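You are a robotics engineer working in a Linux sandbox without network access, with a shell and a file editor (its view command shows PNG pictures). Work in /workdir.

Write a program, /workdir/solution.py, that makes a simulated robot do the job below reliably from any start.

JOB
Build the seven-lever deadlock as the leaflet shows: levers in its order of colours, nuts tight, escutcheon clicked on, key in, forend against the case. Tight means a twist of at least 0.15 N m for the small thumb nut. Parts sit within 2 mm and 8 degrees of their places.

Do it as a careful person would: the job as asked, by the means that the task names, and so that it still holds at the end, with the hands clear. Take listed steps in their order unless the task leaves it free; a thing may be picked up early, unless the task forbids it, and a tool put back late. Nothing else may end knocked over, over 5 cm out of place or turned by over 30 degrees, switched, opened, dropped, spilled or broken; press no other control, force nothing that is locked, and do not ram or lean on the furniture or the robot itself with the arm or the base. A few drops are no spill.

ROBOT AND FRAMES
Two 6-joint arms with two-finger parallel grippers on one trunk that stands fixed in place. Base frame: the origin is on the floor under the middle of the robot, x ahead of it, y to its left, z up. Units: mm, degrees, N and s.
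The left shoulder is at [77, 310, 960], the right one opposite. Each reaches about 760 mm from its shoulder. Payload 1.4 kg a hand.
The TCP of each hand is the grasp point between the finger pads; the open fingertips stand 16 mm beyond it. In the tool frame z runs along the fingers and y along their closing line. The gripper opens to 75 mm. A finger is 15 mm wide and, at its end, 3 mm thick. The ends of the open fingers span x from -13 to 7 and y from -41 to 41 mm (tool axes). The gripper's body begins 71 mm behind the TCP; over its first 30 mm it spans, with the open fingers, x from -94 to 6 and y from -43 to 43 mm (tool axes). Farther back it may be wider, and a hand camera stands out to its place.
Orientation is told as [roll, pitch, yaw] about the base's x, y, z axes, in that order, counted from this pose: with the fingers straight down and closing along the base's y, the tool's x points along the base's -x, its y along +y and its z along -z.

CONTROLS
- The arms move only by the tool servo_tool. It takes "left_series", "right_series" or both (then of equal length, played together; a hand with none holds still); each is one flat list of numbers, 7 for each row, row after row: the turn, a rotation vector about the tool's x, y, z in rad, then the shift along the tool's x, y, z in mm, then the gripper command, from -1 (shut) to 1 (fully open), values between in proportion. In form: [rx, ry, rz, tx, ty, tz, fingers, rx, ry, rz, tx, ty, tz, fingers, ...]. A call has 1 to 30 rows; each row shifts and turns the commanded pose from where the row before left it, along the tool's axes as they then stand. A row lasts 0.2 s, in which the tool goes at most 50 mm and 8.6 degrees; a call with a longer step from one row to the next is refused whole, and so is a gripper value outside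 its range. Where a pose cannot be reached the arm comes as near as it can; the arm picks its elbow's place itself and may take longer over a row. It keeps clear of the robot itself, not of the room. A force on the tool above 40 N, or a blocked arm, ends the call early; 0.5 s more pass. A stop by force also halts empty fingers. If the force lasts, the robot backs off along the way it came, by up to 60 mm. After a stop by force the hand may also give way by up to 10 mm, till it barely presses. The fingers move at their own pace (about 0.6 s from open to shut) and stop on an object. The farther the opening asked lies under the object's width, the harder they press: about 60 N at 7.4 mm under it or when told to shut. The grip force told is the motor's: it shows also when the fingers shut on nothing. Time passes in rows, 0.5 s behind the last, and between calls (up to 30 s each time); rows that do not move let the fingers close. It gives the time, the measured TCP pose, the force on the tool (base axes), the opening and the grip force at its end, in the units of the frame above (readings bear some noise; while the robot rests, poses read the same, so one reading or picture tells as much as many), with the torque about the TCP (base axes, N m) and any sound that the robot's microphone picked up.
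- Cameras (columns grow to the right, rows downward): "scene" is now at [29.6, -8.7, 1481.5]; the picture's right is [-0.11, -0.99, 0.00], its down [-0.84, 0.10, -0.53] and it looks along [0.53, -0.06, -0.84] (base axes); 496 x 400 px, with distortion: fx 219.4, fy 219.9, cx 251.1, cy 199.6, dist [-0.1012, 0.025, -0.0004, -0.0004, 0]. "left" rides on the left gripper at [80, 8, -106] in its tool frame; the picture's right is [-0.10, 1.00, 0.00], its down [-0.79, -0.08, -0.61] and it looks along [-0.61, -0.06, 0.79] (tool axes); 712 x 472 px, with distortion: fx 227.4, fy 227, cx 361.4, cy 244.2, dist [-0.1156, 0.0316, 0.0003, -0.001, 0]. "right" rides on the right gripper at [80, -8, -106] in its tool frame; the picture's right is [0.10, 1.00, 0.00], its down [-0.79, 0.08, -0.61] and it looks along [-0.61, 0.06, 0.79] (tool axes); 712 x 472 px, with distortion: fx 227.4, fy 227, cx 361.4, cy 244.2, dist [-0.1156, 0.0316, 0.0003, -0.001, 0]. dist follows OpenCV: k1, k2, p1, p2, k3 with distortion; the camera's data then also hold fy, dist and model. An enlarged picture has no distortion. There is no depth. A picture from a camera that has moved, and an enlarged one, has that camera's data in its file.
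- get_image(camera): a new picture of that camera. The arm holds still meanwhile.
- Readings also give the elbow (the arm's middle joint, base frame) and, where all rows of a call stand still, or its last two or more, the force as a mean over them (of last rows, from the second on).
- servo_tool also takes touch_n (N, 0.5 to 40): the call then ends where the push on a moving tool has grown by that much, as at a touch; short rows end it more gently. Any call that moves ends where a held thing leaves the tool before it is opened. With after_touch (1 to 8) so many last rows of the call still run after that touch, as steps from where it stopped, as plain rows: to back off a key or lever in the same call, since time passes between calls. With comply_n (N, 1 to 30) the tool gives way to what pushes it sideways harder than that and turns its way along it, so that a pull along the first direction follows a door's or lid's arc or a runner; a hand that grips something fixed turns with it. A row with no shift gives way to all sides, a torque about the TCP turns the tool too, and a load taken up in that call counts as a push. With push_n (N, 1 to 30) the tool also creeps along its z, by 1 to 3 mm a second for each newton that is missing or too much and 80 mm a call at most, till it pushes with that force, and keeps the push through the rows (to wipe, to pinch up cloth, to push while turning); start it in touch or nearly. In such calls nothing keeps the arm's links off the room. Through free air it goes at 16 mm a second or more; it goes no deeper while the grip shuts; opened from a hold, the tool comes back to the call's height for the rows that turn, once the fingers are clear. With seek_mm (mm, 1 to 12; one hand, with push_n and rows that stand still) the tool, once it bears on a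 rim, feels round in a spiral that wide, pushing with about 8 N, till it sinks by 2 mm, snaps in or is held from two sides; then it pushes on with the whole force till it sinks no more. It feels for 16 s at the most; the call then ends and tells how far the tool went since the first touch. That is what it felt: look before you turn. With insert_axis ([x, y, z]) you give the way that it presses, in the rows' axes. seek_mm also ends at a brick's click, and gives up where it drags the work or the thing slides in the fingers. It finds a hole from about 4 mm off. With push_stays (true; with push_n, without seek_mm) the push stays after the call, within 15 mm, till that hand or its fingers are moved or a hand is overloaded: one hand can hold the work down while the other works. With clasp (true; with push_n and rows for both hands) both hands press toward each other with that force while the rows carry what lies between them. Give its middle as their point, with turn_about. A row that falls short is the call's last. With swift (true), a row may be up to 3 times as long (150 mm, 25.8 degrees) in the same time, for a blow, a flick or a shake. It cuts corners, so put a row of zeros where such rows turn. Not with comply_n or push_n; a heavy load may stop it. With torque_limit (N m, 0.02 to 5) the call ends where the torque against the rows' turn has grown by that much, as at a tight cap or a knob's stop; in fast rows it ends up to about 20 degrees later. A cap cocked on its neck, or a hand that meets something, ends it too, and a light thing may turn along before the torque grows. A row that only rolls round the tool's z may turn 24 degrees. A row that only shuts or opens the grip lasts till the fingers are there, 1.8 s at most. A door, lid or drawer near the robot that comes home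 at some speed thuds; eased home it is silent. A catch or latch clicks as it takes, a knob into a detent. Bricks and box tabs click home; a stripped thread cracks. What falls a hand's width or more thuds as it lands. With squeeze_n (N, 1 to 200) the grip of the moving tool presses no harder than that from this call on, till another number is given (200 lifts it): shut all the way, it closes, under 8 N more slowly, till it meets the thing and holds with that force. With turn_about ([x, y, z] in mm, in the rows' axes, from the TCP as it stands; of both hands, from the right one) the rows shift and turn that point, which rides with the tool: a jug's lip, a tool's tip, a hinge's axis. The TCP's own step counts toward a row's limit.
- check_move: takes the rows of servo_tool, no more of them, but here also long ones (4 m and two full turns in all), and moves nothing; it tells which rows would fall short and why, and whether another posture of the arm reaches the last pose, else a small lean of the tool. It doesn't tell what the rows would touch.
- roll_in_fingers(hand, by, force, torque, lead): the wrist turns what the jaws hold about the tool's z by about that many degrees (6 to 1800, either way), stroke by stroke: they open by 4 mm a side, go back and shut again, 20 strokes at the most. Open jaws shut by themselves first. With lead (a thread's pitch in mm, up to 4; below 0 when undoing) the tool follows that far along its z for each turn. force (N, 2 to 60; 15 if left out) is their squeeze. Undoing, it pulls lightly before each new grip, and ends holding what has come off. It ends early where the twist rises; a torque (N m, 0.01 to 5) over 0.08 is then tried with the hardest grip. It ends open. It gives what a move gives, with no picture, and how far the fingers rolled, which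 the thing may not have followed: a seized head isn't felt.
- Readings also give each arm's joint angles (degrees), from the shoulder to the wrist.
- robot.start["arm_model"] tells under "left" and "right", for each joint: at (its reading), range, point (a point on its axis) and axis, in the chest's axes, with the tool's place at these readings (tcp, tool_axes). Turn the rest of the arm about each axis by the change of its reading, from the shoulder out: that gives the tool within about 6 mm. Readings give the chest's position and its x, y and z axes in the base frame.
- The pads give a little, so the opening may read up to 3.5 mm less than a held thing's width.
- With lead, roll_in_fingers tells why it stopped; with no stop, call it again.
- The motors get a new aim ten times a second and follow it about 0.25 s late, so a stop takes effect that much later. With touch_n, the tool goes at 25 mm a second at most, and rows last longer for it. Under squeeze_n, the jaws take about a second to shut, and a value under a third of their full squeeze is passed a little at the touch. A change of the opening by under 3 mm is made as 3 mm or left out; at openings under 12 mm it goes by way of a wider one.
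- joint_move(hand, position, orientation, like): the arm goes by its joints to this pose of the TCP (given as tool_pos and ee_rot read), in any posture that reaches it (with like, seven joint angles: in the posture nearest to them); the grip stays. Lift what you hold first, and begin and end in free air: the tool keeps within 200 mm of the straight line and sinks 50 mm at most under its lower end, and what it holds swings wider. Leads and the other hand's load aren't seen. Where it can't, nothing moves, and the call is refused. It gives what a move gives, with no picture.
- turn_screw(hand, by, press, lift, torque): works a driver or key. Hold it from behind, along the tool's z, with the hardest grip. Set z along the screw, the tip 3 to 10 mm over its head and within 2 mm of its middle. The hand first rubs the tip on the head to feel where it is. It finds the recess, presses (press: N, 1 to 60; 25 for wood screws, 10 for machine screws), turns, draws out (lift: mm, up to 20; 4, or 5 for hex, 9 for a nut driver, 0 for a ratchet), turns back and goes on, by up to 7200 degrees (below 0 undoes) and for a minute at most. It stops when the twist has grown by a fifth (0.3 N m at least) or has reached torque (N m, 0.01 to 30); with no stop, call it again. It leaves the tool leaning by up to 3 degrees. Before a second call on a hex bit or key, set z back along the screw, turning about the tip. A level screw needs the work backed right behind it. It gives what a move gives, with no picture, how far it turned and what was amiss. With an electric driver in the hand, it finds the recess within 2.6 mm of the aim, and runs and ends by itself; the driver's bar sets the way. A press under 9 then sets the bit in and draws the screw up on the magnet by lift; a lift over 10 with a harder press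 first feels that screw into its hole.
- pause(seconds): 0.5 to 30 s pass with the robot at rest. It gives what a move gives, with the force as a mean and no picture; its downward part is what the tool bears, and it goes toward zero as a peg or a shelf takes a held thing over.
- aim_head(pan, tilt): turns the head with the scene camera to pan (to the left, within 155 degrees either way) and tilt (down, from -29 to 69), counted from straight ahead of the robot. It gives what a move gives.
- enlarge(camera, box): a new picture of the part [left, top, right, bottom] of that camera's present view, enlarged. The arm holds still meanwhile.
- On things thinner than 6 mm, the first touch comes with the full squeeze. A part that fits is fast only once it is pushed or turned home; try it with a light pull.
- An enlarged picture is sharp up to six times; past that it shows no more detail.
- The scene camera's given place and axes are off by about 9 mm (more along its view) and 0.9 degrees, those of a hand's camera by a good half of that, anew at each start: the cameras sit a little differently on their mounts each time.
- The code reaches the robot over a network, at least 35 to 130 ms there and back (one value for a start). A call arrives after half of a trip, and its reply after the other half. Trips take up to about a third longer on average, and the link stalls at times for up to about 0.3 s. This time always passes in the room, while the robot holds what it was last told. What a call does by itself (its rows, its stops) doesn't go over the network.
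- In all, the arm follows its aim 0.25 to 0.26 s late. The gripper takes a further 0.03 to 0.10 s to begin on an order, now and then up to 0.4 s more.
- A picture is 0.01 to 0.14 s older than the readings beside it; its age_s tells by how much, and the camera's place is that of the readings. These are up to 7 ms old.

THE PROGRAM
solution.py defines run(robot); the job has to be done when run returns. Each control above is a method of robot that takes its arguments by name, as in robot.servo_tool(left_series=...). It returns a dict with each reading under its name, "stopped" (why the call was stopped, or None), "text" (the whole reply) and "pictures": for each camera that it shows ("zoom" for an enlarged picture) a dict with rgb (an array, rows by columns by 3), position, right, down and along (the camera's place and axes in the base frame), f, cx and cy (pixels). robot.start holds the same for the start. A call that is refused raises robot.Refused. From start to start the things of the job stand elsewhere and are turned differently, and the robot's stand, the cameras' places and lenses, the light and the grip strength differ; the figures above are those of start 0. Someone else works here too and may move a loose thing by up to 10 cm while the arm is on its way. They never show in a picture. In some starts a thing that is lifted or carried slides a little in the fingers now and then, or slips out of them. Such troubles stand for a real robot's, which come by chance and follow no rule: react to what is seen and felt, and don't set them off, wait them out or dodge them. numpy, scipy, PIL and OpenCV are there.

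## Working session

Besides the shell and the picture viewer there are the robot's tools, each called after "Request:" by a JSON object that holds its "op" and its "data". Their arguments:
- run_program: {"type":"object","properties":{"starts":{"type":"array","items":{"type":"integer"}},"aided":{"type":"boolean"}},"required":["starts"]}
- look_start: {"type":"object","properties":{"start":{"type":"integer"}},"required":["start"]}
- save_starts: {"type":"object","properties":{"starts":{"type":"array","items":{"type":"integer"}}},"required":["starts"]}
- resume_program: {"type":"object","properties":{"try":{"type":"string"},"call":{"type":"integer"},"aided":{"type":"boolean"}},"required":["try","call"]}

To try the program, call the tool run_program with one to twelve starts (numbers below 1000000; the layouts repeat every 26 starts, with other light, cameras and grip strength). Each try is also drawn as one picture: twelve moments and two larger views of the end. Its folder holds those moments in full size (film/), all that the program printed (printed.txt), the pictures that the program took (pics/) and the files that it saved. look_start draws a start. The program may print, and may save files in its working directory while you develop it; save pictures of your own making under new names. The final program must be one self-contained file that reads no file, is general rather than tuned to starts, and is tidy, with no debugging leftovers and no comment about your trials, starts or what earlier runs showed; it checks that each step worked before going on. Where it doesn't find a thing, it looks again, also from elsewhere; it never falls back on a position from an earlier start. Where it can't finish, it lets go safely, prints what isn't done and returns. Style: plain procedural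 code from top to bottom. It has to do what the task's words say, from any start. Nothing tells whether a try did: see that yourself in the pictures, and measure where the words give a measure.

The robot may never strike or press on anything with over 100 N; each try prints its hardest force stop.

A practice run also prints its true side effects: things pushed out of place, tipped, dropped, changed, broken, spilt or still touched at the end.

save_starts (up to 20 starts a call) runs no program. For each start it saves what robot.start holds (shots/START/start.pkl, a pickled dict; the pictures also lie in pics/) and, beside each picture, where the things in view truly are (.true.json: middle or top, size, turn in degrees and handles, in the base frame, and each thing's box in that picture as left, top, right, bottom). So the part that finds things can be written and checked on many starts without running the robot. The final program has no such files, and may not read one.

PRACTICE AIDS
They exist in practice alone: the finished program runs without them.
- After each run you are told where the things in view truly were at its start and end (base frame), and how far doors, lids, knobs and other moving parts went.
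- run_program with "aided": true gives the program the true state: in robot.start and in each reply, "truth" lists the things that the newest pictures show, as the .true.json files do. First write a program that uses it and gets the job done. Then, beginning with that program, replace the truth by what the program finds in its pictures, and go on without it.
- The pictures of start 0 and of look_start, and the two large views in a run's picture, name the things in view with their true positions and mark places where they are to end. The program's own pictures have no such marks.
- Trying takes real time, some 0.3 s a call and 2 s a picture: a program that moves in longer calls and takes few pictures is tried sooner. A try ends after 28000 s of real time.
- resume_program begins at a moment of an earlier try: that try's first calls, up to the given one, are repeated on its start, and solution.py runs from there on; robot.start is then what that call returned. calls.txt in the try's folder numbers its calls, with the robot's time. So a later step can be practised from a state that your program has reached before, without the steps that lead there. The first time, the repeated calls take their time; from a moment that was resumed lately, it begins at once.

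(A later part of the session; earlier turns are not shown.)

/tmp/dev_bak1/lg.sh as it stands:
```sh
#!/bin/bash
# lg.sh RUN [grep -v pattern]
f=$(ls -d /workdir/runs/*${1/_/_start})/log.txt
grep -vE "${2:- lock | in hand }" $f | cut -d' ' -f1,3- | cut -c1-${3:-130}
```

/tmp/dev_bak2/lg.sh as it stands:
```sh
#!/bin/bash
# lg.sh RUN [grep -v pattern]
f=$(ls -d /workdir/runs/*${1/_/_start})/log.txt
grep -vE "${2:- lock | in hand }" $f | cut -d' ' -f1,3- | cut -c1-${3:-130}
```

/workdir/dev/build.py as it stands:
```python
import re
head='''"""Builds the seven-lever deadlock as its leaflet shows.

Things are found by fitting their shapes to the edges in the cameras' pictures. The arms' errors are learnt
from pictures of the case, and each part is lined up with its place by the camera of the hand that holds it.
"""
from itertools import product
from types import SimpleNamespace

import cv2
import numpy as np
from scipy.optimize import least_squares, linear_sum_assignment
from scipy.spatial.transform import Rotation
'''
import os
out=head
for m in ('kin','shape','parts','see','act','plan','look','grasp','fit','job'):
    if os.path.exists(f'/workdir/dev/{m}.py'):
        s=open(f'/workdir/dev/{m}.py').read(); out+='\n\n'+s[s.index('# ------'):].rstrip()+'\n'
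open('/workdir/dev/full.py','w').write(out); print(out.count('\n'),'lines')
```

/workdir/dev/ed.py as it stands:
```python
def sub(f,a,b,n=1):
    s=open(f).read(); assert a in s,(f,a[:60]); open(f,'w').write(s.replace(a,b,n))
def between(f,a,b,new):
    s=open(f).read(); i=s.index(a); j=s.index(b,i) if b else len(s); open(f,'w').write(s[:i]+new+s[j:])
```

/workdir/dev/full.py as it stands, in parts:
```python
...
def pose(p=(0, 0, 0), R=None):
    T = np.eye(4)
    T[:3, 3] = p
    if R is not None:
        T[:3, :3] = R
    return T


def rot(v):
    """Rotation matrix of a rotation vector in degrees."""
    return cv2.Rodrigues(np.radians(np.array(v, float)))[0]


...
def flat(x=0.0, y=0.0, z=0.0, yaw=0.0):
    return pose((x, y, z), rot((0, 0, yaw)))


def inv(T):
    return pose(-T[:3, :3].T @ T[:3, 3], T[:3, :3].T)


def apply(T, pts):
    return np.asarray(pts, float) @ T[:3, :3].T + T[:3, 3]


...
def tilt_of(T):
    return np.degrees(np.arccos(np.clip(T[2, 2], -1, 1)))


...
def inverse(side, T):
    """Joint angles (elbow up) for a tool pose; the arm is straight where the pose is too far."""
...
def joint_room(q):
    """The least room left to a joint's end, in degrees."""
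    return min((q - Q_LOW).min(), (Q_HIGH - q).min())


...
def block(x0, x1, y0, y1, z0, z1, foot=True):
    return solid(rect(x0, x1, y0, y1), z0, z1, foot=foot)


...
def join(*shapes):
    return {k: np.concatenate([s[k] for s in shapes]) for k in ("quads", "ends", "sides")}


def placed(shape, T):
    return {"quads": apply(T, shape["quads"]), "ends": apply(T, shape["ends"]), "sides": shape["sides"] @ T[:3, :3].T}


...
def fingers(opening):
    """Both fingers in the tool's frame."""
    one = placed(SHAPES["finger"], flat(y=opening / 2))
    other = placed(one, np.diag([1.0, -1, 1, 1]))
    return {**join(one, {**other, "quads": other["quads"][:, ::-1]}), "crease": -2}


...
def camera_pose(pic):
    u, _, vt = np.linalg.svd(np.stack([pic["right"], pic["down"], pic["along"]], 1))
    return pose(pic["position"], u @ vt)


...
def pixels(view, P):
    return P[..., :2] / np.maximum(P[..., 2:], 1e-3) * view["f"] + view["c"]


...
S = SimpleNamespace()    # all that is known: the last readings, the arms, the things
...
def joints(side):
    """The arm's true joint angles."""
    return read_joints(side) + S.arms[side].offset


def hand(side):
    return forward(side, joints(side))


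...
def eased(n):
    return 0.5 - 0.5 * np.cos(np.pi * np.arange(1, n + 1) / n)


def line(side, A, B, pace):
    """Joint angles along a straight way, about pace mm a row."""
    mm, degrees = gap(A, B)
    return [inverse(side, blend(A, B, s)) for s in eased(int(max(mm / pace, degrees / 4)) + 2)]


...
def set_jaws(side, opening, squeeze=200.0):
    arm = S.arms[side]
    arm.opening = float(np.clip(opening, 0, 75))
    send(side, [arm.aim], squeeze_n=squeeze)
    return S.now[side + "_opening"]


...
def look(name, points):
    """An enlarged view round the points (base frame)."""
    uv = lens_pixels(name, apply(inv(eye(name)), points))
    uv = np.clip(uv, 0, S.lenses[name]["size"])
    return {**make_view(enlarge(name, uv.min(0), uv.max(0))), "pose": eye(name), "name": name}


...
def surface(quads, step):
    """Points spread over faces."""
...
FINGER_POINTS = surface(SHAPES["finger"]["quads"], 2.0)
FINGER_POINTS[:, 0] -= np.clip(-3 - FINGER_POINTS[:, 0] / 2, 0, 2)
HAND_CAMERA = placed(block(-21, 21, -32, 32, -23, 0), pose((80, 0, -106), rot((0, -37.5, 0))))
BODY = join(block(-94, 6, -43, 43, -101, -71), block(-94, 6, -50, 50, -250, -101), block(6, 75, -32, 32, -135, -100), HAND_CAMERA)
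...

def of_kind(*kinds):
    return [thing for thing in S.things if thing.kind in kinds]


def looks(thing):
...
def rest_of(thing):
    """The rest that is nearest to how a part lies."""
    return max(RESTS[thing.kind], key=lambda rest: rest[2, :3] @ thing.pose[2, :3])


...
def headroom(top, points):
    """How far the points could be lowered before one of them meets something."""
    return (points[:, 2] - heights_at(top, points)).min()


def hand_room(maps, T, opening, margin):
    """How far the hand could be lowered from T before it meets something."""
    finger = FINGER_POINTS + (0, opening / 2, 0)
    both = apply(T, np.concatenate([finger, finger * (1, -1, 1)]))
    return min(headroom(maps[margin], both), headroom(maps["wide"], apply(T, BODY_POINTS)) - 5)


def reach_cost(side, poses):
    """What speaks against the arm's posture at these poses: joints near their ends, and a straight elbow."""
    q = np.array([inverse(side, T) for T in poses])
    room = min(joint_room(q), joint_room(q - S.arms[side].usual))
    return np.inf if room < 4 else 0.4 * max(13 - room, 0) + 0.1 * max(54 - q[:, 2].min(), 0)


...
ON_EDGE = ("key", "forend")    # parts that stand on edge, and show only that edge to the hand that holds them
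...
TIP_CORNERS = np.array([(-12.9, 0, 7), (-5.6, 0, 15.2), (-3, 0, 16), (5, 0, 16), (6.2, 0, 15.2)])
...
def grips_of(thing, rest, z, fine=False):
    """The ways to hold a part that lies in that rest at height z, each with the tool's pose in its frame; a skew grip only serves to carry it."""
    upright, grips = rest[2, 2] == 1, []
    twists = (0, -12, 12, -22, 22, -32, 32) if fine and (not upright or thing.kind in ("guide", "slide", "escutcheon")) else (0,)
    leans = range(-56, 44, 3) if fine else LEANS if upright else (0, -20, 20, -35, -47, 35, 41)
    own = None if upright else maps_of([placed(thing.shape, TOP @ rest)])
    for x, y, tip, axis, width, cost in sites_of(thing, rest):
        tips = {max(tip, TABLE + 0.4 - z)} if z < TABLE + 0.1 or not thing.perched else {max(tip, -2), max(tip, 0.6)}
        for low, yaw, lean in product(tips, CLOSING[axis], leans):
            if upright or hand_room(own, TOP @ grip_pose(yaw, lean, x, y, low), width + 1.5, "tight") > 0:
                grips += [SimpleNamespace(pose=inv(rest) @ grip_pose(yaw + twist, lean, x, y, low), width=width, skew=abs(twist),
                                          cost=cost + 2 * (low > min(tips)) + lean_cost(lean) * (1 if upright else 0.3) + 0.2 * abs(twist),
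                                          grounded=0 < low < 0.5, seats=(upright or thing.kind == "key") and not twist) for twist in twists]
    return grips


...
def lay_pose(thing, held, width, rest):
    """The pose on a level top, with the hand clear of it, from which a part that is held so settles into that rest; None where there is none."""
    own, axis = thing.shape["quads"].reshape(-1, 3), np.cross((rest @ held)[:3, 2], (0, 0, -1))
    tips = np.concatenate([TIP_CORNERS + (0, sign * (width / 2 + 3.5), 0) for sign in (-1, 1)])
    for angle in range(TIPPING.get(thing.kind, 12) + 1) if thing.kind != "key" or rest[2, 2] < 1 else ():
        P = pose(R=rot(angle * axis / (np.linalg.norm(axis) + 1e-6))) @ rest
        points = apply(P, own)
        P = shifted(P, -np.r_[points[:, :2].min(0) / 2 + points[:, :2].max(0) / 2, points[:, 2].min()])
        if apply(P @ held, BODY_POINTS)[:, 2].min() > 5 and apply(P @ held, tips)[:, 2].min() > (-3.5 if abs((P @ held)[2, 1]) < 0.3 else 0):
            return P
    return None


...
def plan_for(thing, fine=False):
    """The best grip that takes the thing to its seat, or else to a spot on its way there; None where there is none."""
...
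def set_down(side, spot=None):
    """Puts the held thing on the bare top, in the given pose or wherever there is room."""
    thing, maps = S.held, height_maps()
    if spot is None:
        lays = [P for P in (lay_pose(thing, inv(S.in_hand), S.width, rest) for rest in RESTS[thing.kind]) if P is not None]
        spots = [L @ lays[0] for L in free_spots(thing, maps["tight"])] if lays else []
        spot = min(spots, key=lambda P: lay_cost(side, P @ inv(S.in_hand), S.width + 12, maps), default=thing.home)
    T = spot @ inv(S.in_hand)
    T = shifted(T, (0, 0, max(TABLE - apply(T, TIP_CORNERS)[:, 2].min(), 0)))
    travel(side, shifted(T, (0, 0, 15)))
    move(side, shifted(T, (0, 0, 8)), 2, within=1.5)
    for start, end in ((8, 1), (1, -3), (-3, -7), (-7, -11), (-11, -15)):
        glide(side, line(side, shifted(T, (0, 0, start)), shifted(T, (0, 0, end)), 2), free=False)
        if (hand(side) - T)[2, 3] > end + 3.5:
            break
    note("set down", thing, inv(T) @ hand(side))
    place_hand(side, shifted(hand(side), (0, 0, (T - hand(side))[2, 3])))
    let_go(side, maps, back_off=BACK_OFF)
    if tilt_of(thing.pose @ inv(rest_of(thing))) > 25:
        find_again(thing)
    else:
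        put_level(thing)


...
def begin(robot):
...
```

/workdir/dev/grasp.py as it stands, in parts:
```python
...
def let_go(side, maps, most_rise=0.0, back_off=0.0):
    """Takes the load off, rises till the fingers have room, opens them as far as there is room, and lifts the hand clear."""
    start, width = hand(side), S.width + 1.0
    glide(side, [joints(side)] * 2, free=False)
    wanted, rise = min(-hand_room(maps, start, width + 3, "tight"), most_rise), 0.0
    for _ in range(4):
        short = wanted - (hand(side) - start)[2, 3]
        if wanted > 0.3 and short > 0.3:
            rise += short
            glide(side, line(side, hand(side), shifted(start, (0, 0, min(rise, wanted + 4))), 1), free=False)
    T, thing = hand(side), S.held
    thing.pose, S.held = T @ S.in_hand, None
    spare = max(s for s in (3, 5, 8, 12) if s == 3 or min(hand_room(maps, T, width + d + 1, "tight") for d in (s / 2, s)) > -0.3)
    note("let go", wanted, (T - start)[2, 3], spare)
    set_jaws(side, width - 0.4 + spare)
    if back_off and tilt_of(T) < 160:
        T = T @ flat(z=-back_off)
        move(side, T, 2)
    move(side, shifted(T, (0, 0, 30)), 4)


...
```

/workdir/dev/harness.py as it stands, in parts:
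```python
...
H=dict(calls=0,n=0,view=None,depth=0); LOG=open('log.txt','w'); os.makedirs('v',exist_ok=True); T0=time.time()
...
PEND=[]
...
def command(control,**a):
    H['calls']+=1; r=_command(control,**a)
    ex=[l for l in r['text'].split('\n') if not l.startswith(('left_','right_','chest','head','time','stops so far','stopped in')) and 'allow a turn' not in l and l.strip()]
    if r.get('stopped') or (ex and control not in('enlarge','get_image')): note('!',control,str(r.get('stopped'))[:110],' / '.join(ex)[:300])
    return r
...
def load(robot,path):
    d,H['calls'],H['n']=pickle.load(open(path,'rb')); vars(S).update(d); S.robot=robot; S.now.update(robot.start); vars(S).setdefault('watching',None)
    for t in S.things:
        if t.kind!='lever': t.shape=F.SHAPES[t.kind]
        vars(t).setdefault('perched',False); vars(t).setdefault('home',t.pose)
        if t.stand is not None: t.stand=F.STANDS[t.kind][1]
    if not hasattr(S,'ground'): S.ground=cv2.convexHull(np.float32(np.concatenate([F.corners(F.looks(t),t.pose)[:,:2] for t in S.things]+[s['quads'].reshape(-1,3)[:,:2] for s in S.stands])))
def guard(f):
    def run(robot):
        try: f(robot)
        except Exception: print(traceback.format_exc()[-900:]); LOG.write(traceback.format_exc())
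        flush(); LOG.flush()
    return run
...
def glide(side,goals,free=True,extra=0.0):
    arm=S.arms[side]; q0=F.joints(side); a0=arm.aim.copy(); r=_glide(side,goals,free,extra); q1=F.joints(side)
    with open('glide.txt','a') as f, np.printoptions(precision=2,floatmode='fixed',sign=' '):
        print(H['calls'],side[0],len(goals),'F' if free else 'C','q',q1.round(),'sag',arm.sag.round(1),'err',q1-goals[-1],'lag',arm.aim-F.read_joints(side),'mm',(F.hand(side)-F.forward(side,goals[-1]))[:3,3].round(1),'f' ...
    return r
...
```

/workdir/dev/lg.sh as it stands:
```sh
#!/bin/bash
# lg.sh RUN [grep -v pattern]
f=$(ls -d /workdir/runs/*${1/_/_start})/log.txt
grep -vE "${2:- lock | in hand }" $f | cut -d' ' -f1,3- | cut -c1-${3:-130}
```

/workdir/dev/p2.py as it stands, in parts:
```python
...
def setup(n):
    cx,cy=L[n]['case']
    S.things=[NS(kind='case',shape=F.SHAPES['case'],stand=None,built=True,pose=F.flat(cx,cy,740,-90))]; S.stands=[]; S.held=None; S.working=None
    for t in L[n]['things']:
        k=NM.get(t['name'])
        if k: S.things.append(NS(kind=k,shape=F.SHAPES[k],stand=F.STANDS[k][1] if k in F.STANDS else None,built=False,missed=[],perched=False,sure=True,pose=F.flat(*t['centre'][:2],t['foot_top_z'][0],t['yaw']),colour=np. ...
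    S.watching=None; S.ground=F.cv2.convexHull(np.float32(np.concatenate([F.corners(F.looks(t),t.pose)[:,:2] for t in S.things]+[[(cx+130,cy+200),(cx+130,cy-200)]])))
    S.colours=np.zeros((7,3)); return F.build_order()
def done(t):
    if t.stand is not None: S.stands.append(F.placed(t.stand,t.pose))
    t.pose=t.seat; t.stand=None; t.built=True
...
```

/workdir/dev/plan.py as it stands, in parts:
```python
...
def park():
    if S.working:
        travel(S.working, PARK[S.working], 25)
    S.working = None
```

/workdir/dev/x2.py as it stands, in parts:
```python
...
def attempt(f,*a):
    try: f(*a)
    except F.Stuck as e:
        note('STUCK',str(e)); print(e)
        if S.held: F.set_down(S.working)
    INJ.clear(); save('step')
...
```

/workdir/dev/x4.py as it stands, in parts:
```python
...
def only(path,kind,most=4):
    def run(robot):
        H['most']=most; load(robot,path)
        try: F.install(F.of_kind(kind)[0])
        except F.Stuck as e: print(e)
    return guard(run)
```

View /workdir/pics/m.png

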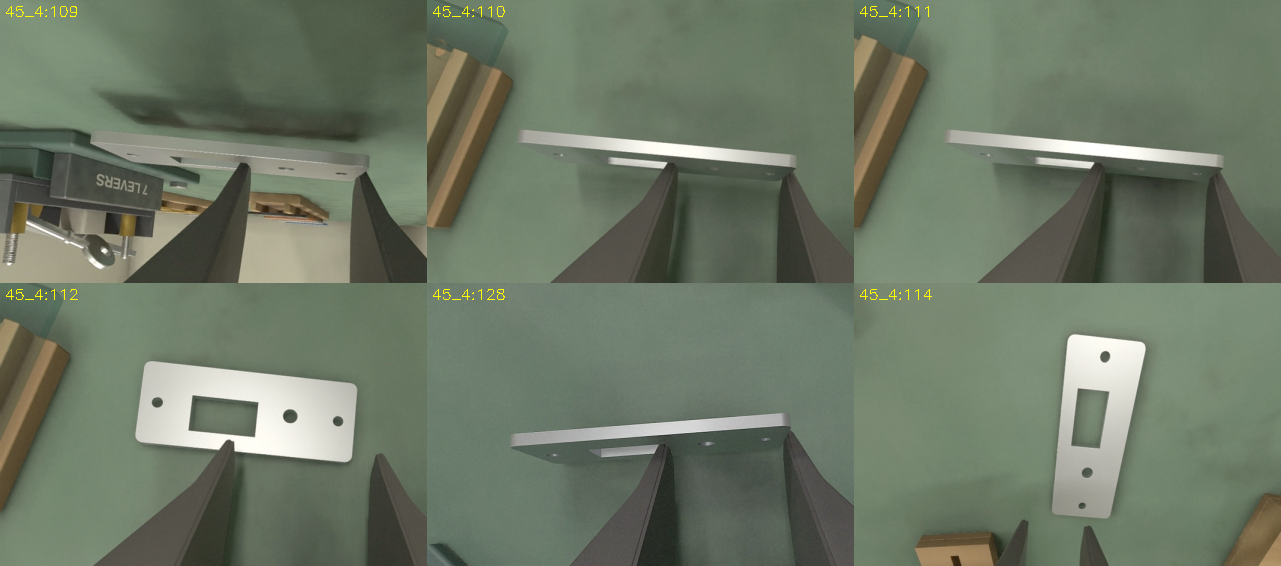

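```bash
cd /workdir/dev; cat > ../solution.py <<'EOF'
import sys; sys.path.insert(0,'/workdir/dev')
from harness import *
def job(robot):
    F.begin(robot); F.command('aim_head',pan=0,tilt=56); S.head=F.camera_pose(F.command("get_image", camera="scene")["pictures"]["scene"])
    S.working='right'
    for roll,op in ((90,40),(90,0),(0,75),(0,0)):
        p=np.array([330,-60,1020.]); d=p-S.head[:3,3]; d/=np.linalg.norm(d); z=np.array([0.5,1,0]); z=z-d*(z@d); z/=np.linalg.norm(z)
        best=None
        for s in (1,-1):
            R=np.stack([np.cross(s*d,z),s*d,z],1) if roll else np.stack([s*d,np.cross(z,s*d),z],1)
            T=F.pose(p,R)@F.flat(44,0,70); r=F.joint_room(F.inverse('right',T))
            if best is None or r>best[0]: best=(r,T)
        print(best[0]); S.arms['right'].opening=op; q0=F.joints('right'); q=F.inverse('right',best[1]); F.glide('right',[q0+s*(q-q0) for s in F.eased(20)]); F.set_jaws('right',op)
        F.look('scene',F.apply(F.hand('right'),[(-130,-60,30),(110,60,-200),(-130,60,-200),(110,-60,30)])); PEND[-1]['hand']=F.hand('right'); PEND[-1]['opening']=op
run=guard(job)
EOF
```

```text
(no output)
```

Request:
{"op": "run_program", "data": {"starts": [0], "aided": true}}

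```text
start 0: the program ran to its end; ended at 29 s after 18 calls; force stops 0; side effects: none; picture: runs/046_start0/film.png
truly, at the start (base frame, mm): deadlock slide middle [428.0, -296.0, 751.0], turned 108.0 degrees; key guide middle [450.0, -3.0, 751.0], turned -79.0 degrees; deadlock lever middle [428.0, 257.0, 759.0], turned -160.0 degrees; deadlock lever middle [596.0, 258.0, 759.0], turned 164.0 degrees; deadlock lever middle [391.0, 367.0, 759.0], turned -161.0 degrees; deadlock lever middle [571.0, 145.0, 759.0], turned 169.0 degrees; deadlock lever middle [446.0, 202.0, 759.0], turned -165.0 degrees; deadlock lever middle [409.0, 312.0, 759.0], turned -161.0 degrees; deadlock lever middle [583.0, 202.0, 759.0], turned 169.0 degrees; deadlock cover middle [416.0, -130.0, 760.0], turned -98.0 degrees; deadlock key middle [674.0, -136.0, 781.0], turned -68.0 degrees; deadlock forend middle [721.0, -309.0, 763.0], turned -73.0 degrees; small thumb nut middle [556.0, -249.0, 745.0], turned 98.0 degrees; small thumb nut middle [597.0, -337.0, 745.0], turned 122.0 degrees; keyhole escutcheon middle [504.0, -191.0, 746.0], turned 160.0 degrees; long lever rest middle [418.0, 284.0, 749.0], turned -72.0 degrees
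truly, at the end (base frame, mm): deadlock slide middle [428.0, -296.0, 751.0], turned 108.0 degrees; key guide middle [450.0, -3.0, 751.0], turned -79.0 degrees; deadlock lever middle [428.0, 257.0, 759.0], turned -160.0 degrees; deadlock lever middle [596.0, 258.0, 759.0], turned 164.0 degrees; deadlock lever middle [391.0, 367.0, 759.0], turned -161.0 degrees; deadlock lever middle [571.0, 145.0, 759.0], turned 169.0 degrees; deadlock lever middle [446.0, 202.0, 759.0], turned -165.0 degrees; deadlock lever middle [409.0, 312.0, 759.0], turned -161.0 degrees; deadlock lever middle [583.0, 202.0, 759.0], turned 169.0 degrees; deadlock cover middle [416.0, -130.0, 760.0], turned -98.0 degrees; deadlock key middle [674.0, -136.0, 781.0], turned -68.0 degrees; deadlock forend middle [721.0, -309.0, 763.0], turned -73.0 degrees; small thumb nut middle [556.0, -249.0, 745.0], turned 98.0 degrees; small thumb nut middle [597.0, -337.0, 745.0], turned 122.0 degrees; keyhole escutcheon middle [504.0, -191.0, 746.0], turned 160.0 degrees; cover rest middle [416.0, -130.0, 749.0], turned -98.0 degrees
5.32164850430145
5.32164850430145
5.32164850430145
5.32164850430145
```

```bash
cd /workdir/dev; cat > g2.py <<'EOF'
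import pickle,cv2,numpy as np,glob,full as F
ims=[]
for n in (1,2,3,4):
    v=pickle.load(open(glob.glob('../runs/046_*')[0]+f'/v/{n}.pkl','rb')); im=cv2.imdecode(v['png'],1); im=(255*(im/255.)**.5).astype(np.uint8)[...,::-1].copy(); C=F.inv(v['pose'])@v['hand']
    for sh,col in ((F.BODY,(0,255,255)),(F.fingers(v['opening']),(255,255,0))):
        for a,b in F.pixels(v,F.apply(C,sh['ends'])): cv2.line(im,tuple(int(x) for x in a),tuple(int(x) for x in b),col,1)
    ims.append(cv2.resize(im,(640,516)))
cv2.imwrite('../pics/m.png',np.vstack([np.hstack(ims[:2]),np.hstack(ims[2:])]))
EOF
python3 g2.py
```

```text
(no output)
```

View /workdir/pics/m.png

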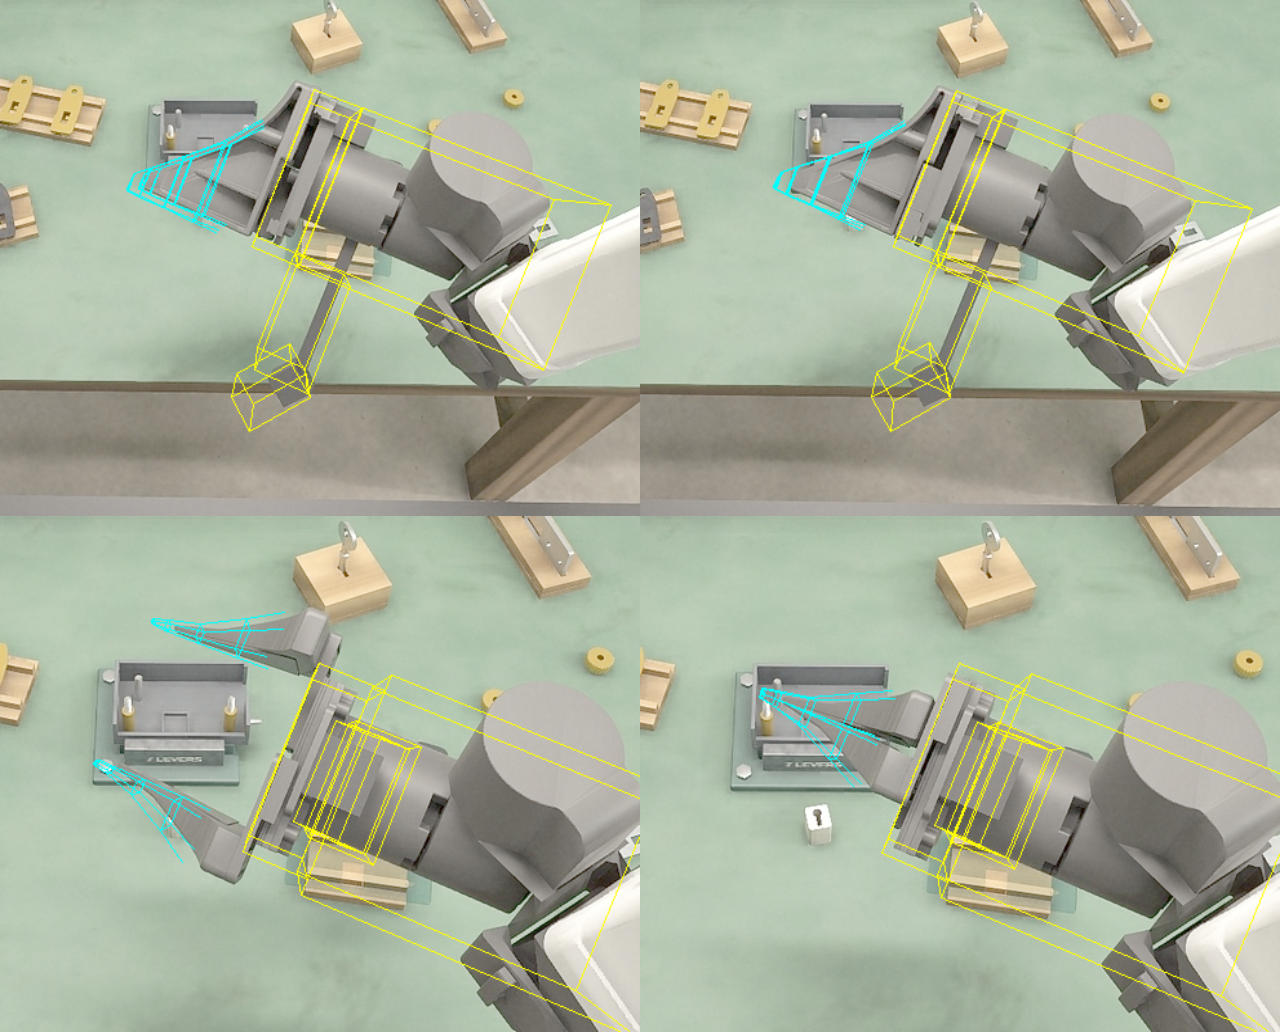

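```bash
cd /workdir/dev; cat > e.py <<'EOF'
from ed import *
between('plan.py','HAND_CAMERA =','\n\n\ndef of_kind',
'''ROOT_POINTS = surface(block(-96, 6, 1.5, 23, -71, -56)["quads"], 12.0)
HAND_CAMERA = placed(block(-11, 11, -32, 32, -23, 0), pose((80, 0, -106), rot((0, -37.5, 0))))
BODY = join(block(-94, 6, -43, 43, -101, -71), block(-94, 6, -50, 50, -250, -101), block(6, 85, -32, 32, -135, -118), HAND_CAMERA)
BODY_POINTS = surface(BODY["quads"], 12.0)''')
between('plan.py','def hand_room','def reach_cost',
'''def both_sides(points, opening):
    """Points of one finger, for both fingers at that opening."""
    points = points + (0, opening / 2, 0)
    return np.concatenate([points, points * (1, -1, 1)])


def bulk(T, opening):
    """Points on the hand behind its fingers, with a margin below them."""
    return apply(T, np.concatenate([BODY_POINTS, both_sides(ROOT_POINTS, opening)])) - (0, 0, 4)


def hand_room(maps, T, opening, margin):
    """How far the hand could be lowered from T before it meets something."""
    return min(headroom(maps[margin], apply(T, both_sides(FINGER_POINTS, opening))), headroom(maps["wide"], bulk(T, opening)))


''')
sub('grasp.py','''    tips = np.concatenate([TIP_CORNERS + (0, sign * (width / 2 + 3.5), 0) for sign in (-1, 1)])
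''','''    tips = both_sides(TIP_CORNERS, width + 7)
''')
sub('grasp.py','apply(P @ held, BODY_POINTS)[:, 2].min() > 5','bulk(P @ held, width + 12)[:, 2].min() > 0')
sub('grasp.py','(0, -20, 20, -35, -47, 35, 41)','(0, -20, 20, -35, -45, -51, 32)')
sub('grasp.py','range(-56, 44, 3)','range(-58, 40, 3)')
sub('grasp.py','''    if tilt_of(thing.pose @ inv(rest_of(thing))) > 25:''','''    if tilt_of(thing.pose @ inv(rest_of(thing))) > 25 or thing.kind in ON_EDGE and tilt_of(thing.pose) < 25:''')
sub('fit.py','''    finger = FINGER_POINTS + (0, opening / 2, 0)
''','')
sub('fit.py','np.concatenate([finger, finger * (1, -1, 1)])','both_sides(FINGER_POINTS, opening)')
EOF
cp full.py old.py; python3 e.py; python3 build.py; cat > p1.py <<'EOF'
import sys,importlib
if sys.argv[1]=='old': sys.modules['full']=importlib.import_module('old')
from p2 import *
for n in map(int,sys.argv[2:]) if len(sys.argv)>2 else range(20):
    o=[]; t0=time.time()
    for t in setup(n):
        p=F.plan_for(t)
        if p is None: o.append(t.kind[:3]+f':NONE{t.pose[:2,3]}')
        else:
            c=p.here+(p.there if p.spot is None else 0); o+=[f"{t.kind[:3]}:{p.side[0]}{c:.0f}"+('S' if p.spot is not None else '')+('T' if p.grip.skew else '')]*bool(c>9 or p.spot is not None); S.working=p.side
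        done(t)
    print(n,*o,f'{time.time()-t0:.0f}s',flush=True)
EOF
(OMP_NUM_THREADS=1 python3 p1.py old > /tmp/a.txt & OMP_NUM_THREADS=1 python3 p1.py new > /tmp/b.txt; wait); paste -d'|' /tmp/a.txt /tmp/b.txt
```

```text
2335 lines
0 lev:l10 lev:l4S lev:l4S lev:l4S 11s|0 lev:l10 lev:l4S lev:l4S lev:l4S 11s
1 4s|1 5s
2 lev:l4S 13s|2 lev:l4S 13s
3 sli:r0S lev:l4S lev:l4S 16s|3 lev:l4S lev:l4S lev:l14 14s
4 sli:l0S 6s|4 sli:l0S 7s
5 sli:r0S lev:l0S 12s|5 sli:r0S lev:l0S 13s
6 lev:l10 4s|6 lev:l10 4s
7 4s|7 4s
8 4s|8 4s
9 esc:r1S 13s|9 esc:r1S 13s
10 sli:r8ST 7s|10 sli:r7S 6s
11 lev:l4S lev:l4S lev:l5S lev:l4S 33s|11 lev:l4S lev:l4S lev:l4S lev:l4S 35s
12 lev:l0S 9s|12 lev:l0S 9s
13 key:r12 for:r11 4s|13 key:r12 for:r11 4s
14 5s|14 4s
15 for:r10 5s|15 for:r10 5s
16 gui:NONE[ 778. -267.] lev:l2S lev:l1S 11s|16 gui:NONE[ 778. -267.] lev:l2S lev:l1S 11s
17 4s|17 4s
18 lev:l0S lev:l14 lev:l12 lev:l11 lev:l10 lev:l10 lev:l9 5s|18 lev:l0S lev:l14 lev:l12 lev:l11 lev:l10 lev:l10 lev:l9 6s
19 for:r11 4s|19 for:r11 4s
```

```bash
cd /workdir/dev; cat > ../solution.py <<'EOF'
import sys; sys.path.insert(0,'/workdir/dev')
from x4 import *
run=only('/workdir/runs/037_start4/cp_395.pkl','forend',7)
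EOF
```

```text
(no output)
```

Request:
{"op": "resume_program", "data": {"try": "037_start4", "call": 395, "aided": true}}

```text
start 4: the program ran to its end; ended at 1655 s after 137 calls; force stops 0; side effects: none; picture: runs/047_start4/film.png
truly, at the start (base frame, mm): deadlock slide middle [294.0, 26.0, 751.0], turned 102.0 degrees; key guide middle [452.0, -313.0, 751.0], turned 174.0 degrees; deadlock lever middle [365.0, 241.0, 759.0], turned 179.0 degrees; deadlock lever middle [513.0, 305.0, 759.0], turned -177.0 degrees; deadlock lever middle [371.0, 357.0, 759.0], turned 178.0 degrees; deadlock lever middle [526.0, 190.0, 759.0], turned -172.0 degrees; deadlock lever middle [362.0, 183.0, 759.0], turned 174.0 degrees; deadlock lever middle [368.0, 299.0, 759.0], turned 178.0 degrees; deadlock lever middle [520.0, 247.0, 759.0], turned -172.0 degrees; deadlock cover middle [344.0, -174.0, 760.0], turned -121.0 degrees; deadlock key middle [538.0, -81.0, 781.0], turned -104.0 degrees; deadlock forend middle [547.0, -292.0, 763.0], turned -98.0 degrees; small thumb nut middle [262.0, -148.0, 745.0], turned -124.0 degrees; small thumb nut middle [476.0, -383.0, 745.0], turned -64.0 degrees; keyhole escutcheon middle [373.0, -308.0, 746.0], turned -67.0 degrees; cover rest middle [344.0, -174.0, 749.0], turned -121.0 degrees
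truly, at the end (base frame, mm): deadlock slide middle [442.0, 7.0, 780.0], turned -83.0 degrees; key guide middle [420.0, -1.0, 776.0], turned -89.0 degrees; deadlock lever middle [365.0, 241.0, 759.0], turned 179.0 degrees; deadlock lever middle [513.0, 305.0, 759.0], turned -177.0 degrees; deadlock lever middle [371.0, 357.0, 759.0], turned 178.0 degrees; deadlock lever middle [526.0, 190.0, 759.0], turned -172.0 degrees; deadlock lever middle [362.0, 183.0, 759.0], turned 174.0 degrees; deadlock lever middle [368.0, 299.0, 759.0], turned 178.0 degrees; deadlock lever middle [520.0, 247.0, 759.0], turned -172.0 degrees; deadlock cover middle [344.0, -174.0, 760.0], turned -121.0 degrees; deadlock key middle [421.0, -13.0, 789.0], turned 171.0 degrees; deadlock forend middle [295.0, -5.0, 757.0], turned -120.0 degrees; small thumb nut middle [262.0, -148.0, 745.0], turned -124.0 degrees; small thumb nut middle [475.0, -384.0, 745.0], turned -62.0 degrees; keyhole escutcheon middle [373.0, -308.0, 746.0], turned -67.0 degrees; cover rest middle [344.0, -174.0, 749.0], turned -121.0 degrees
plan limit
```

```bash
cd /workdir/dev; ./lg.sh 47_4 ' lock |lying|confirm|picked|arrived|at grip|bearings' 170
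```

```text
395 v101 plan forend right [-14.4 -23.8 19.2|-159.7 0.0 -83.1] 1.09 inf 58.50 [304.4 -43.6 742.0|80.2 61.5 -80.2]
397 v102 locate forend (0.77) [-0.3 -1.4 -2.5|0.2 -0.3 0.2]
397 v102 plan forend right [-14.4 -9.6 17.0|-69.3 69.3 -69.3] 4.00 inf 52 [304.4 -43.6 742.0|80.2 61.5 -80.2]
399 v103 locate forend (0.75) [0.1 -2.3 -1.9|-0.3 -0.1 0.3]
403 v103 gripped 33.10 34
406 v104 ! servo_tool stopped in row 10 (right hand): the held thing left the tool; the commanded pose is now the measured one 
406 v104 SLIPPED forend [367.3 -66.1 768.5|82.1 60.2 -81.8]
417 v106 found again forend [410.3 -85.8 742.0|90.8 52.3 -90.8] False
417 v106 plan forend right [-14.4 -23.8 19.2|-159.7 0.0 -83.1] 1.09 inf 58.50 [304.4 -43.6 742.0|80.2 61.5 -80.2]
419 v107 locate forend (0.73) [-0.1 1.2 -2.0|0.0 -0.0 -0.0]
425 v107 gripped 39.90 40.50
435 v109 set down forend [-4.6 -3.2 3.2|0.6 -1.7 -0.3]
436 v110 SNAP down [309.2 -38.8 742.8|81.9 62.0 -78.8] [304.8 -55.2 742.3] [[[298.0, -58.0, 742.0], 14.0, 90]]
437 v110 let go 0.00 0.25 12
439 v111 SNAP opened [309.5 -38.3 743.3|82.3 62.2 -78.5] [305.  -54.7 742.6] [[[298.0, -58.0, 742.0], 89.0, 90]]
442 v112 SNAP away [309.5 -38.3 743.3|82.3 62.2 -78.5] [305.  -54.7 742.6] [[[298.0, -58.0, 742.0], 89.0, 90]]
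442 v112 plan forend right [-12.8 -23.8 21.3|-169.7 0.0 -60.1] 3.49 inf 58.50 [450.0 -210.0 740.0|0.0 0.0 90.0]
444 v113 locate forend (0.76) [1.3 0.7 -1.9|0.0 0.1 -0.7]
452 v113 gripped 39.90 40.50
463 v115 set down forend [-0.5 1.7 1.1|-0.3 0.1 -0.2]
464 v116 SNAP down [451.8 -209.7 739.9|-0.2 -0.3 90.0] [ 451.7 -209.7  756.9] [[[447.0, -212.0, 758.0], 89.0, 1]]
465 v116 let go 0.00 0.51 3
467 v117 SNAP opened [452.5 -210.3 740.3|-0.3 -0.5 90.0] [ 452.4 -210.4  757.3] [[[447.0, -212.0, 757.0], 89.0, 0]]
470 v118 SNAP away [452.5 -210.3 740.3|-0.3 -0.5 90.0] [ 452.4 -210.4  757.3] [[[448.0, -197.0, 742.0], -75.0, 90]]
474 v120 found again forend [454.0 -212.1 742.0|-68.9 69.5 68.9] False
474 v120 plan forend right [-14.4 -23.8 8.3|0.0 55.0 0.0] 1.09 inf 58.50 [300.0 -77.0 742.0|-69.3 69.3 69.3]
476 v121 locate forend (0.74) [-0.7 -0.4 -2.7|0.0 0.3 -0.1]
476 v121 plan forend right [-14.4 -10.4 17.0|69.3 69.3 69.3] 4.00 inf 52 [300.0 -77.0 742.0|-69.3 69.3 69.3]
478 v122 locate forend (0.72) [0.7 1.5 -2.0|0.2 -0.1 0.2]
482 v122 gripped 33.10 34
491 v124 set down forend [0.5 -0.4 0.3|-0.0 0.2 -0.3]
492 v125 SNAP down [299.6 -77.5 742.0|-69.4 69.2 69.6] [299.5 -60.5 742. ] [[[295.0, -62.0, 742.0], -140.0, 90]]
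493 v125 let go 0.00 0.30 12
495 v126 SNAP opened [299.7 -77.8 742.3|-69.4 69.2 69.6] [299.6 -60.8 742.3] [[[295.0, -62.0, 742.0], -76.0, 90]]
497 v127 SNAP away [299.7 -77.8 742.3|-69.4 69.2 69.6] [299.6 -60.8 742.3] [[[295.0, -62.0, 742.0], -76.0, 90]]
497 v127 plan forend left [-12.8 -23.8 21.3|-169.7 0.0 -60.1] 3.49 inf 58.50 [300.0 0.0 740.0|-0.0 -0.0 -120.0]
500 v128 locate forend (0.83) [-1.0 -1.6 -0.2|0.2 0.1 -0.6]
510 v128 gripped 39.90 40.50
520 v130 set down forend [0.6 -1.8 1.9|0.1 0.7 0.2]
521 v131 SNAP down [300.6 -2.7 740.2|-0.6 -0.6 -120.1] [300.7  -2.4 757.2] [[[294.0, -5.0, 758.0], -120.0, 1]]
522 v131 let go 0.00 0.52 12
524 v132 SNAP opened [300.9 -3.8 740.8|-0.6 -0.9 -120.1] [301.   -3.6 757.8] [[[295.0, -5.0, 757.0], -120.0, 0]]
527 v133 SNAP away [300.9 -3.8 740.8|-0.6 -0.9 -120.1] [301.   -3.6 757.8] [[[295.0, -5.0, 757.0], -120.0, 0]]
532 v135 found again forend [300.9 -3.5 740.0|-0.0 -0.0 -119.8] False
```

```bash
cd /workdir/dev; cat > e.py <<'EOF'
from ed import *
between('plan.py','def hand_room','def reach_cost',
'''def finger_room(top, T, opening):
    return headroom(top, apply(T, both_sides(FINGER_POINTS, opening)))


def hand_room(maps, T, opening, margin):
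    """How far the hand could be lowered from T before it meets something."""
    return min(finger_room(maps[margin], T, opening), headroom(maps["wide"], bulk(T, opening)))


''')
sub('grasp.py','min(-hand_room(maps, start, width + 3, "tight"), most_rise)','min(-finger_room(maps["tight"], start, width + 3), most_rise)')
sub('grasp.py','min(hand_room(maps, T, width + d + 1, "tight") for d','min(finger_room(maps["tight"], T, width + d + 1) for d')
EOF
python3 e.py; python3 build.py; cat > ../solution.py <<'EOF'
import sys; sys.path.insert(0,'/workdir/dev')
from x2 import *
def job(robot):
    load(robot,'/workdir/runs/034_start4/cp_519.pkl'); o=F.of_kind
    e=o('escutcheon')[0]; attempt(tumble,e,1); attempt(tumble,e,5); H['plans']=0; H['most']=9; attempt(inst,e)
    H['plans']=0; attempt(inst,o('key')[0],50)
    H['plans']=0; attempt(inst,o('forend')[0],-70); F.park()
run=guard(job)
EOF
```

```text
2339 lines
```

Request:
{"op": "resume_program", "data": {"try": "034_start4", "call": 519, "aided": true}}

```text
start 4: the program ran to its end; ended at 2188 s after 259 calls; force stops 0; side effects: none; picture: runs/048_start4/film.png
truly, at the start (base frame, mm): deadlock slide middle [294.0, 26.0, 751.0], turned 102.0 degrees; key guide middle [452.0, -313.0, 751.0], turned 174.0 degrees; deadlock lever middle [365.0, 241.0, 759.0], turned 179.0 degrees; deadlock lever middle [513.0, 305.0, 759.0], turned -177.0 degrees; deadlock lever middle [371.0, 357.0, 759.0], turned 178.0 degrees; deadlock lever middle [526.0, 190.0, 759.0], turned -172.0 degrees; deadlock lever middle [362.0, 183.0, 759.0], turned 174.0 degrees; deadlock lever middle [368.0, 299.0, 759.0], turned 178.0 degrees; deadlock lever middle [520.0, 247.0, 759.0], turned -172.0 degrees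; deadlock cover middle [344.0, -174.0, 760.0], turned -121.0 degrees; deadlock key middle [538.0, -81.0, 781.0], turned -104.0 degrees; deadlock forend middle [547.0, -292.0, 763.0], turned -98.0 degrees; small thumb nut middle [262.0, -148.0, 745.0], turned -124.0 degrees; small thumb nut middle [476.0, -383.0, 745.0], turned -64.0 degrees; keyhole escutcheon middle [373.0, -308.0, 746.0], turned -67.0 degrees; cover rest middle [344.0, -174.0, 749.0], turned -121.0 degrees
truly, at the end (base frame, mm): deadlock slide middle [445.0, -19.0, 776.0], turned -90.0 degrees; key guide middle [420.0, -1.0, 776.0], turned -90.0 degrees; deadlock lever middle [446.0, 4.0, 770.0], turned -88.0 degrees; deadlock lever middle [445.0, 4.0, 783.0], turned -90.0 degrees; deadlock lever middle [445.0, 4.0, 775.0], turned -90.0 degrees; deadlock lever middle [445.0, 4.0, 786.0], turned -90.0 degrees; deadlock lever middle [445.0, 4.0, 780.0], turned -90.0 degrees; deadlock lever middle [445.0, 4.0, 773.0], turned -90.0 degrees; deadlock lever middle [445.0, 4.0, 778.0], turned -90.0 degrees; deadlock cover middle [435.0, -5.0, 790.0], turned -90.0 degrees; deadlock key middle [546.0, 9.0, 743.0], turned 90.0 degrees; deadlock forend middle [434.0, -57.0, 775.0], turned -90.0 degrees; small thumb nut middle [419.0, -41.0, 798.0], turned 123.0 degrees; small thumb nut middle [418.0, 34.0, 798.0], turned 159.0 degrees; keyhole escutcheon middle [420.0, -1.0, 794.0], turned -89.0 degrees; latch plate middle [335.0, -661.0, 760.0], turned 3.0 degrees
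no hand can take the key to its place
```

```bash
cd /workdir/dev; ./lg.sh 48_4 ' lock |lying|confirm|picked|arrived|at grip|bearings|in hand|found again' 150
```

```text
519 v126 TUMBLE escutcheon 1
521 v127 locate escutcheon (0.52 0.68) [-1.8 0.2 -4.1|-0.3 0.1 -170.0]
521 v127 TUMBLE escutcheon 1
523 v128 locate escutcheon (0.56) [-2.3 -1.6 0.2|-0.0 -0.3 0.7]
527 v128 gripped 21.20 21.60
535 v129 set down escutcheon [-1.4 -2.0 4.2|0.4 -1.2 -0.6]
536 v129 let go -4.66 0.11 12
539 v129 CHECKPOINT step real 975
539 v129 TUMBLE escutcheon 5
542 v130 locate escutcheon (0.60) [0.1 -1.7 0.4|-0.0 0.0 -0.5]
542 v130 TUMBLE escutcheon 5
544 v131 locate escutcheon (0.59) [-0.2 0.0 0.8|-0.0 0.0 0.2]
547 v131 gripped 21.30 21.60
552 v131 set down escutcheon [1.4 0.5 -1.2|0.1 0.1 -0.0]
553 v131 let go 0.00 0.40 12
556 v131 CHECKPOINT step real 1006
556 v131 plan escutcheon left [0.0 5.6 -4.3|25.1 25.1 -87.4] 0.82 inf 39.60 [356.9 -54.7 754.1|91.6 24.6 22.9]
558 v132 locate escutcheon (0.63) [-0.9 -0.7 -1.4|-0.0 -0.2 -1.2]
565 v132 gripped 21.20 21.60
575 v132 set down escutcheon [-2.7 1.3 3.9|-0.2 -1.1 0.2]
576 v132 let go -6.30 1.35 12
579 v132 plan escutcheon right [0.0 8.4 13.6|92.1 92.1 -51.1] 0.82 inf 39.60 [359.4 -60.6 741.0|2.9 7.1 134.8]
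582 v133 locate escutcheon (0.55) [-1.5 0.4 -1.3|-0.0 0.0 1.0]
586 v133 gripped 21.10 21.60
594 v133 set down escutcheon [-2.1 -1.1 5.8|0.2 -1.4 -0.1]
595 v133 let go -1.61 1.28 12
598 v133 plan escutcheon left [-0.0 -1.3 23.1|-122.0 122.0 10.7] 0.40 0.00 39.60 None
602 v134 locate escutcheon (0.65) [-0.3 -6.0 0.7|0.2 0.2 0.2]
602 v134 plan escutcheon left [-0.0 -1.3 23.1|-122.0 122.0 10.7] 0.40 0.00 39.60 None
604 v135 locate escutcheon (0.65) [-0.2 -2.9 0.6|0.2 0.1 0.4]
608 v135 gripped 20.90 21.60
612 v136 watch right 50 (0.24 [400.0 -277.8 880.0|-98.5 108.3 35.8])
618 v140 peck 0 2.71 [-0.4 0.5 5.7|0.4 -0.2 0.3]
621 v142 peck 1 0.44 [-0.6 -1.1 3.4|-0.5 0.1 -0.0]
624 v144 peck 2 0.44 [0.4 1.2 3.4|0.1 -0.1 0.1]
627 v146 peck 3 -1.93 [0.2 0.5 1.1|0.1 -0.2 0.2]
627 v146 before release 0 (1.07 0.58)
628 v146 let go -4.38 0.10 12
632 v147 seated escutcheon 0.68 0.68 [0.0 0.6 1.3|1.0 0.1 0.3]
632 v147 push left [428.6 1.1 823.8|-0.6 170.0 0.1]
639 v148 ! servo_tool None heard: snap
639 v148 press [ -0.  -0. -30.] (-0.90 0.40 28.80) [ -3.7   4.2 -11.1] 1
644 v149 seated escutcheon 0.68 0.68 [0.2 0.1 0.6|0.7 0.4 0.6]
644 v149 CHECKPOINT step real 1313
644 v149 plan key right [-0.0 -3.7 68.7|-114.0 114.0 24.2] 1.12 0.00 21.70 None
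647 v150 locate key (0.78 0.72) [-1.8 -0.6 -0.3|-0.0 -0.3 0.1]
652 v150 gripped 4.10 3.70
655 v150 INJECT key 50
655 v150 SLIPPED key [498.8 -38.8 796.2|-0.5 0.1 -97.7]
658 v150 CHECKPOINT lost real 1340
665 v152 TRUTH key [549.3  24.6 744. ] -3.13 90.00 [[[543.0, 20.0, 743.0], 87.0, 90]]
665 v152 CHECKPOINT found real 1357
665 v152 nudge key left [570.2 28.6 757.4|71.6 124.0 -26.1] [17.3 10.   0. ]
668 v153 locate key (0.58) [1.7 -4.4 -1.4|0.2 0.0 -0.6]
675 v153 CHECKPOINT lost real 1390
679 v155 TRUTH key [561.1  24.1 744. ] -0.71 90.00 [[[553.0, 21.0, 743.0], 89.0, 90]]
679 v155 CHECKPOINT found real 1402
679 v155 nudge key left [582.0 29.1 757.4|71.6 124.0 -26.1] [17.3 10.   0. ]
681 v156 locate key (0.59) [-0.4 -2.9 -0.4|0.2 0.0 -0.4]
686 v156 CHECKPOINT lost real 1425
690 v158 TRUTH key [569.9  22.5 744. ] 1.23 90.00 [[[560.0, 22.0, 743.0], 91.0, 90]]
690 v158 CHECKPOINT found real 1466
690 v158 nudge key left [590.8 28.3 757.4|71.6 124.0 -26.1] [-17.3 -10.    0. ]
692 v159 locate key (0.58) [-1.0 2.1 -1.5|0.1 0.0 -0.4]
697 v159 CHECKPOINT lost real 1490
701 v161 TRUTH key [558.5  18.2 744. ] -1.19 90.00 [[[550.0, 16.0, 743.0], 89.0, 90]]
701 v161 CHECKPOINT found real 1499
701 v161 nudge key left [579.4 23.0 757.4|71.6 124.0 -26.1] [17.3 10.   0. ]
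703 v162 locate key (0.58) [-0.6 -2.5 -0.7|0.2 0.0 -0.2]
709 v162 CHECKPOINT lost real 1520
713 v164 TRUTH key [566.1  17.2 744. ] 2.09 90.00 [[[556.0, 16.0, 743.0], 92.0, 90]]
713 v164 CHECKPOINT found real 1530
713 v164 nudge key left [586.9 23.3 757.4|71.6 124.0 -26.1] [-17.3 -10.    0. ]
715 v165 locate key (0.58) [-0.9 1.8 -1.6|0.1 0.0 -0.4]
723 v165 CHECKPOINT lost real 1557
727 v167 TRUTH key [552.4  13.8 744. ] -0.35 90.00 [[[546.0, 9.0, 743.0], 90.0, 90]]
727 v167 CHECKPOINT found real 1567
727 v167 STUCK no hand can take the key to its place
727 v167 CHECKPOINT step real 1569
727 v167 plan forend right [-0.0 -21.3 40.6|-122.0 122.0 10.7] 1.40 0.72 22 None
730 v168 locate forend (0.84 0.85) [-0.8 -1.0 -1.8|-0.1 -0.0 0.4]
734 v168 gripped 3.50 4
737 v168 INJECT forend -70
737 v168 SLIPPED forend [491.1 -140.5 766.0|-0.5 -0.1 -92.1]
740 v168 CHECKPOINT lost real 1584
746 v170 TRUTH forend [ 502.1 -139.7  757. ] -92.18 0.00 [[[495.0, -144.0, 757.0], -93.0, 0]]
746 v170 CHECKPOINT found real 1597
746 v170 plan forend right [0.0 -19.6 40.0|127.3 -127.3 -0.0] 1.00 0.73 22 None
748 v171 locate forend (0.84) [1.6 -1.6 2.4|-0.0 -0.0 0.0]
751 v171 gripped 3.30 4
753 v171 watch left 96 (0.22 [460.0 203.6 940.0|118.2 109.3 -26.2])
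759 v175 peck 0 2.56 [19.6 0.5 1.2|0.0 -0.2 -0.0]
762 v177 peck 1 -5.93 [11.1 0.0 -1.0|-0.1 -0.1 0.3]
763 v177 sink 0 11.07 7.04 0.14 (-1.00 -1.50 -0.50)
763 v177 before release 7.00 (7.04 0.14)
764 v177 let go -9.14 -0.10 5
766 v177 push right [442.2 -79.2 799.1|-103.1 -135.3 -10.8]
772 v178 press [-0.  6. -0.] (-0.10 -7.10 0.40) [-0.5  4.   0.7] 1
777 v179 seated forend 0.82 0.82 [0.4 -0.3 -0.1|-0.3 0.4 -0.3]
777 v179 CHECKPOINT step real 1709
```

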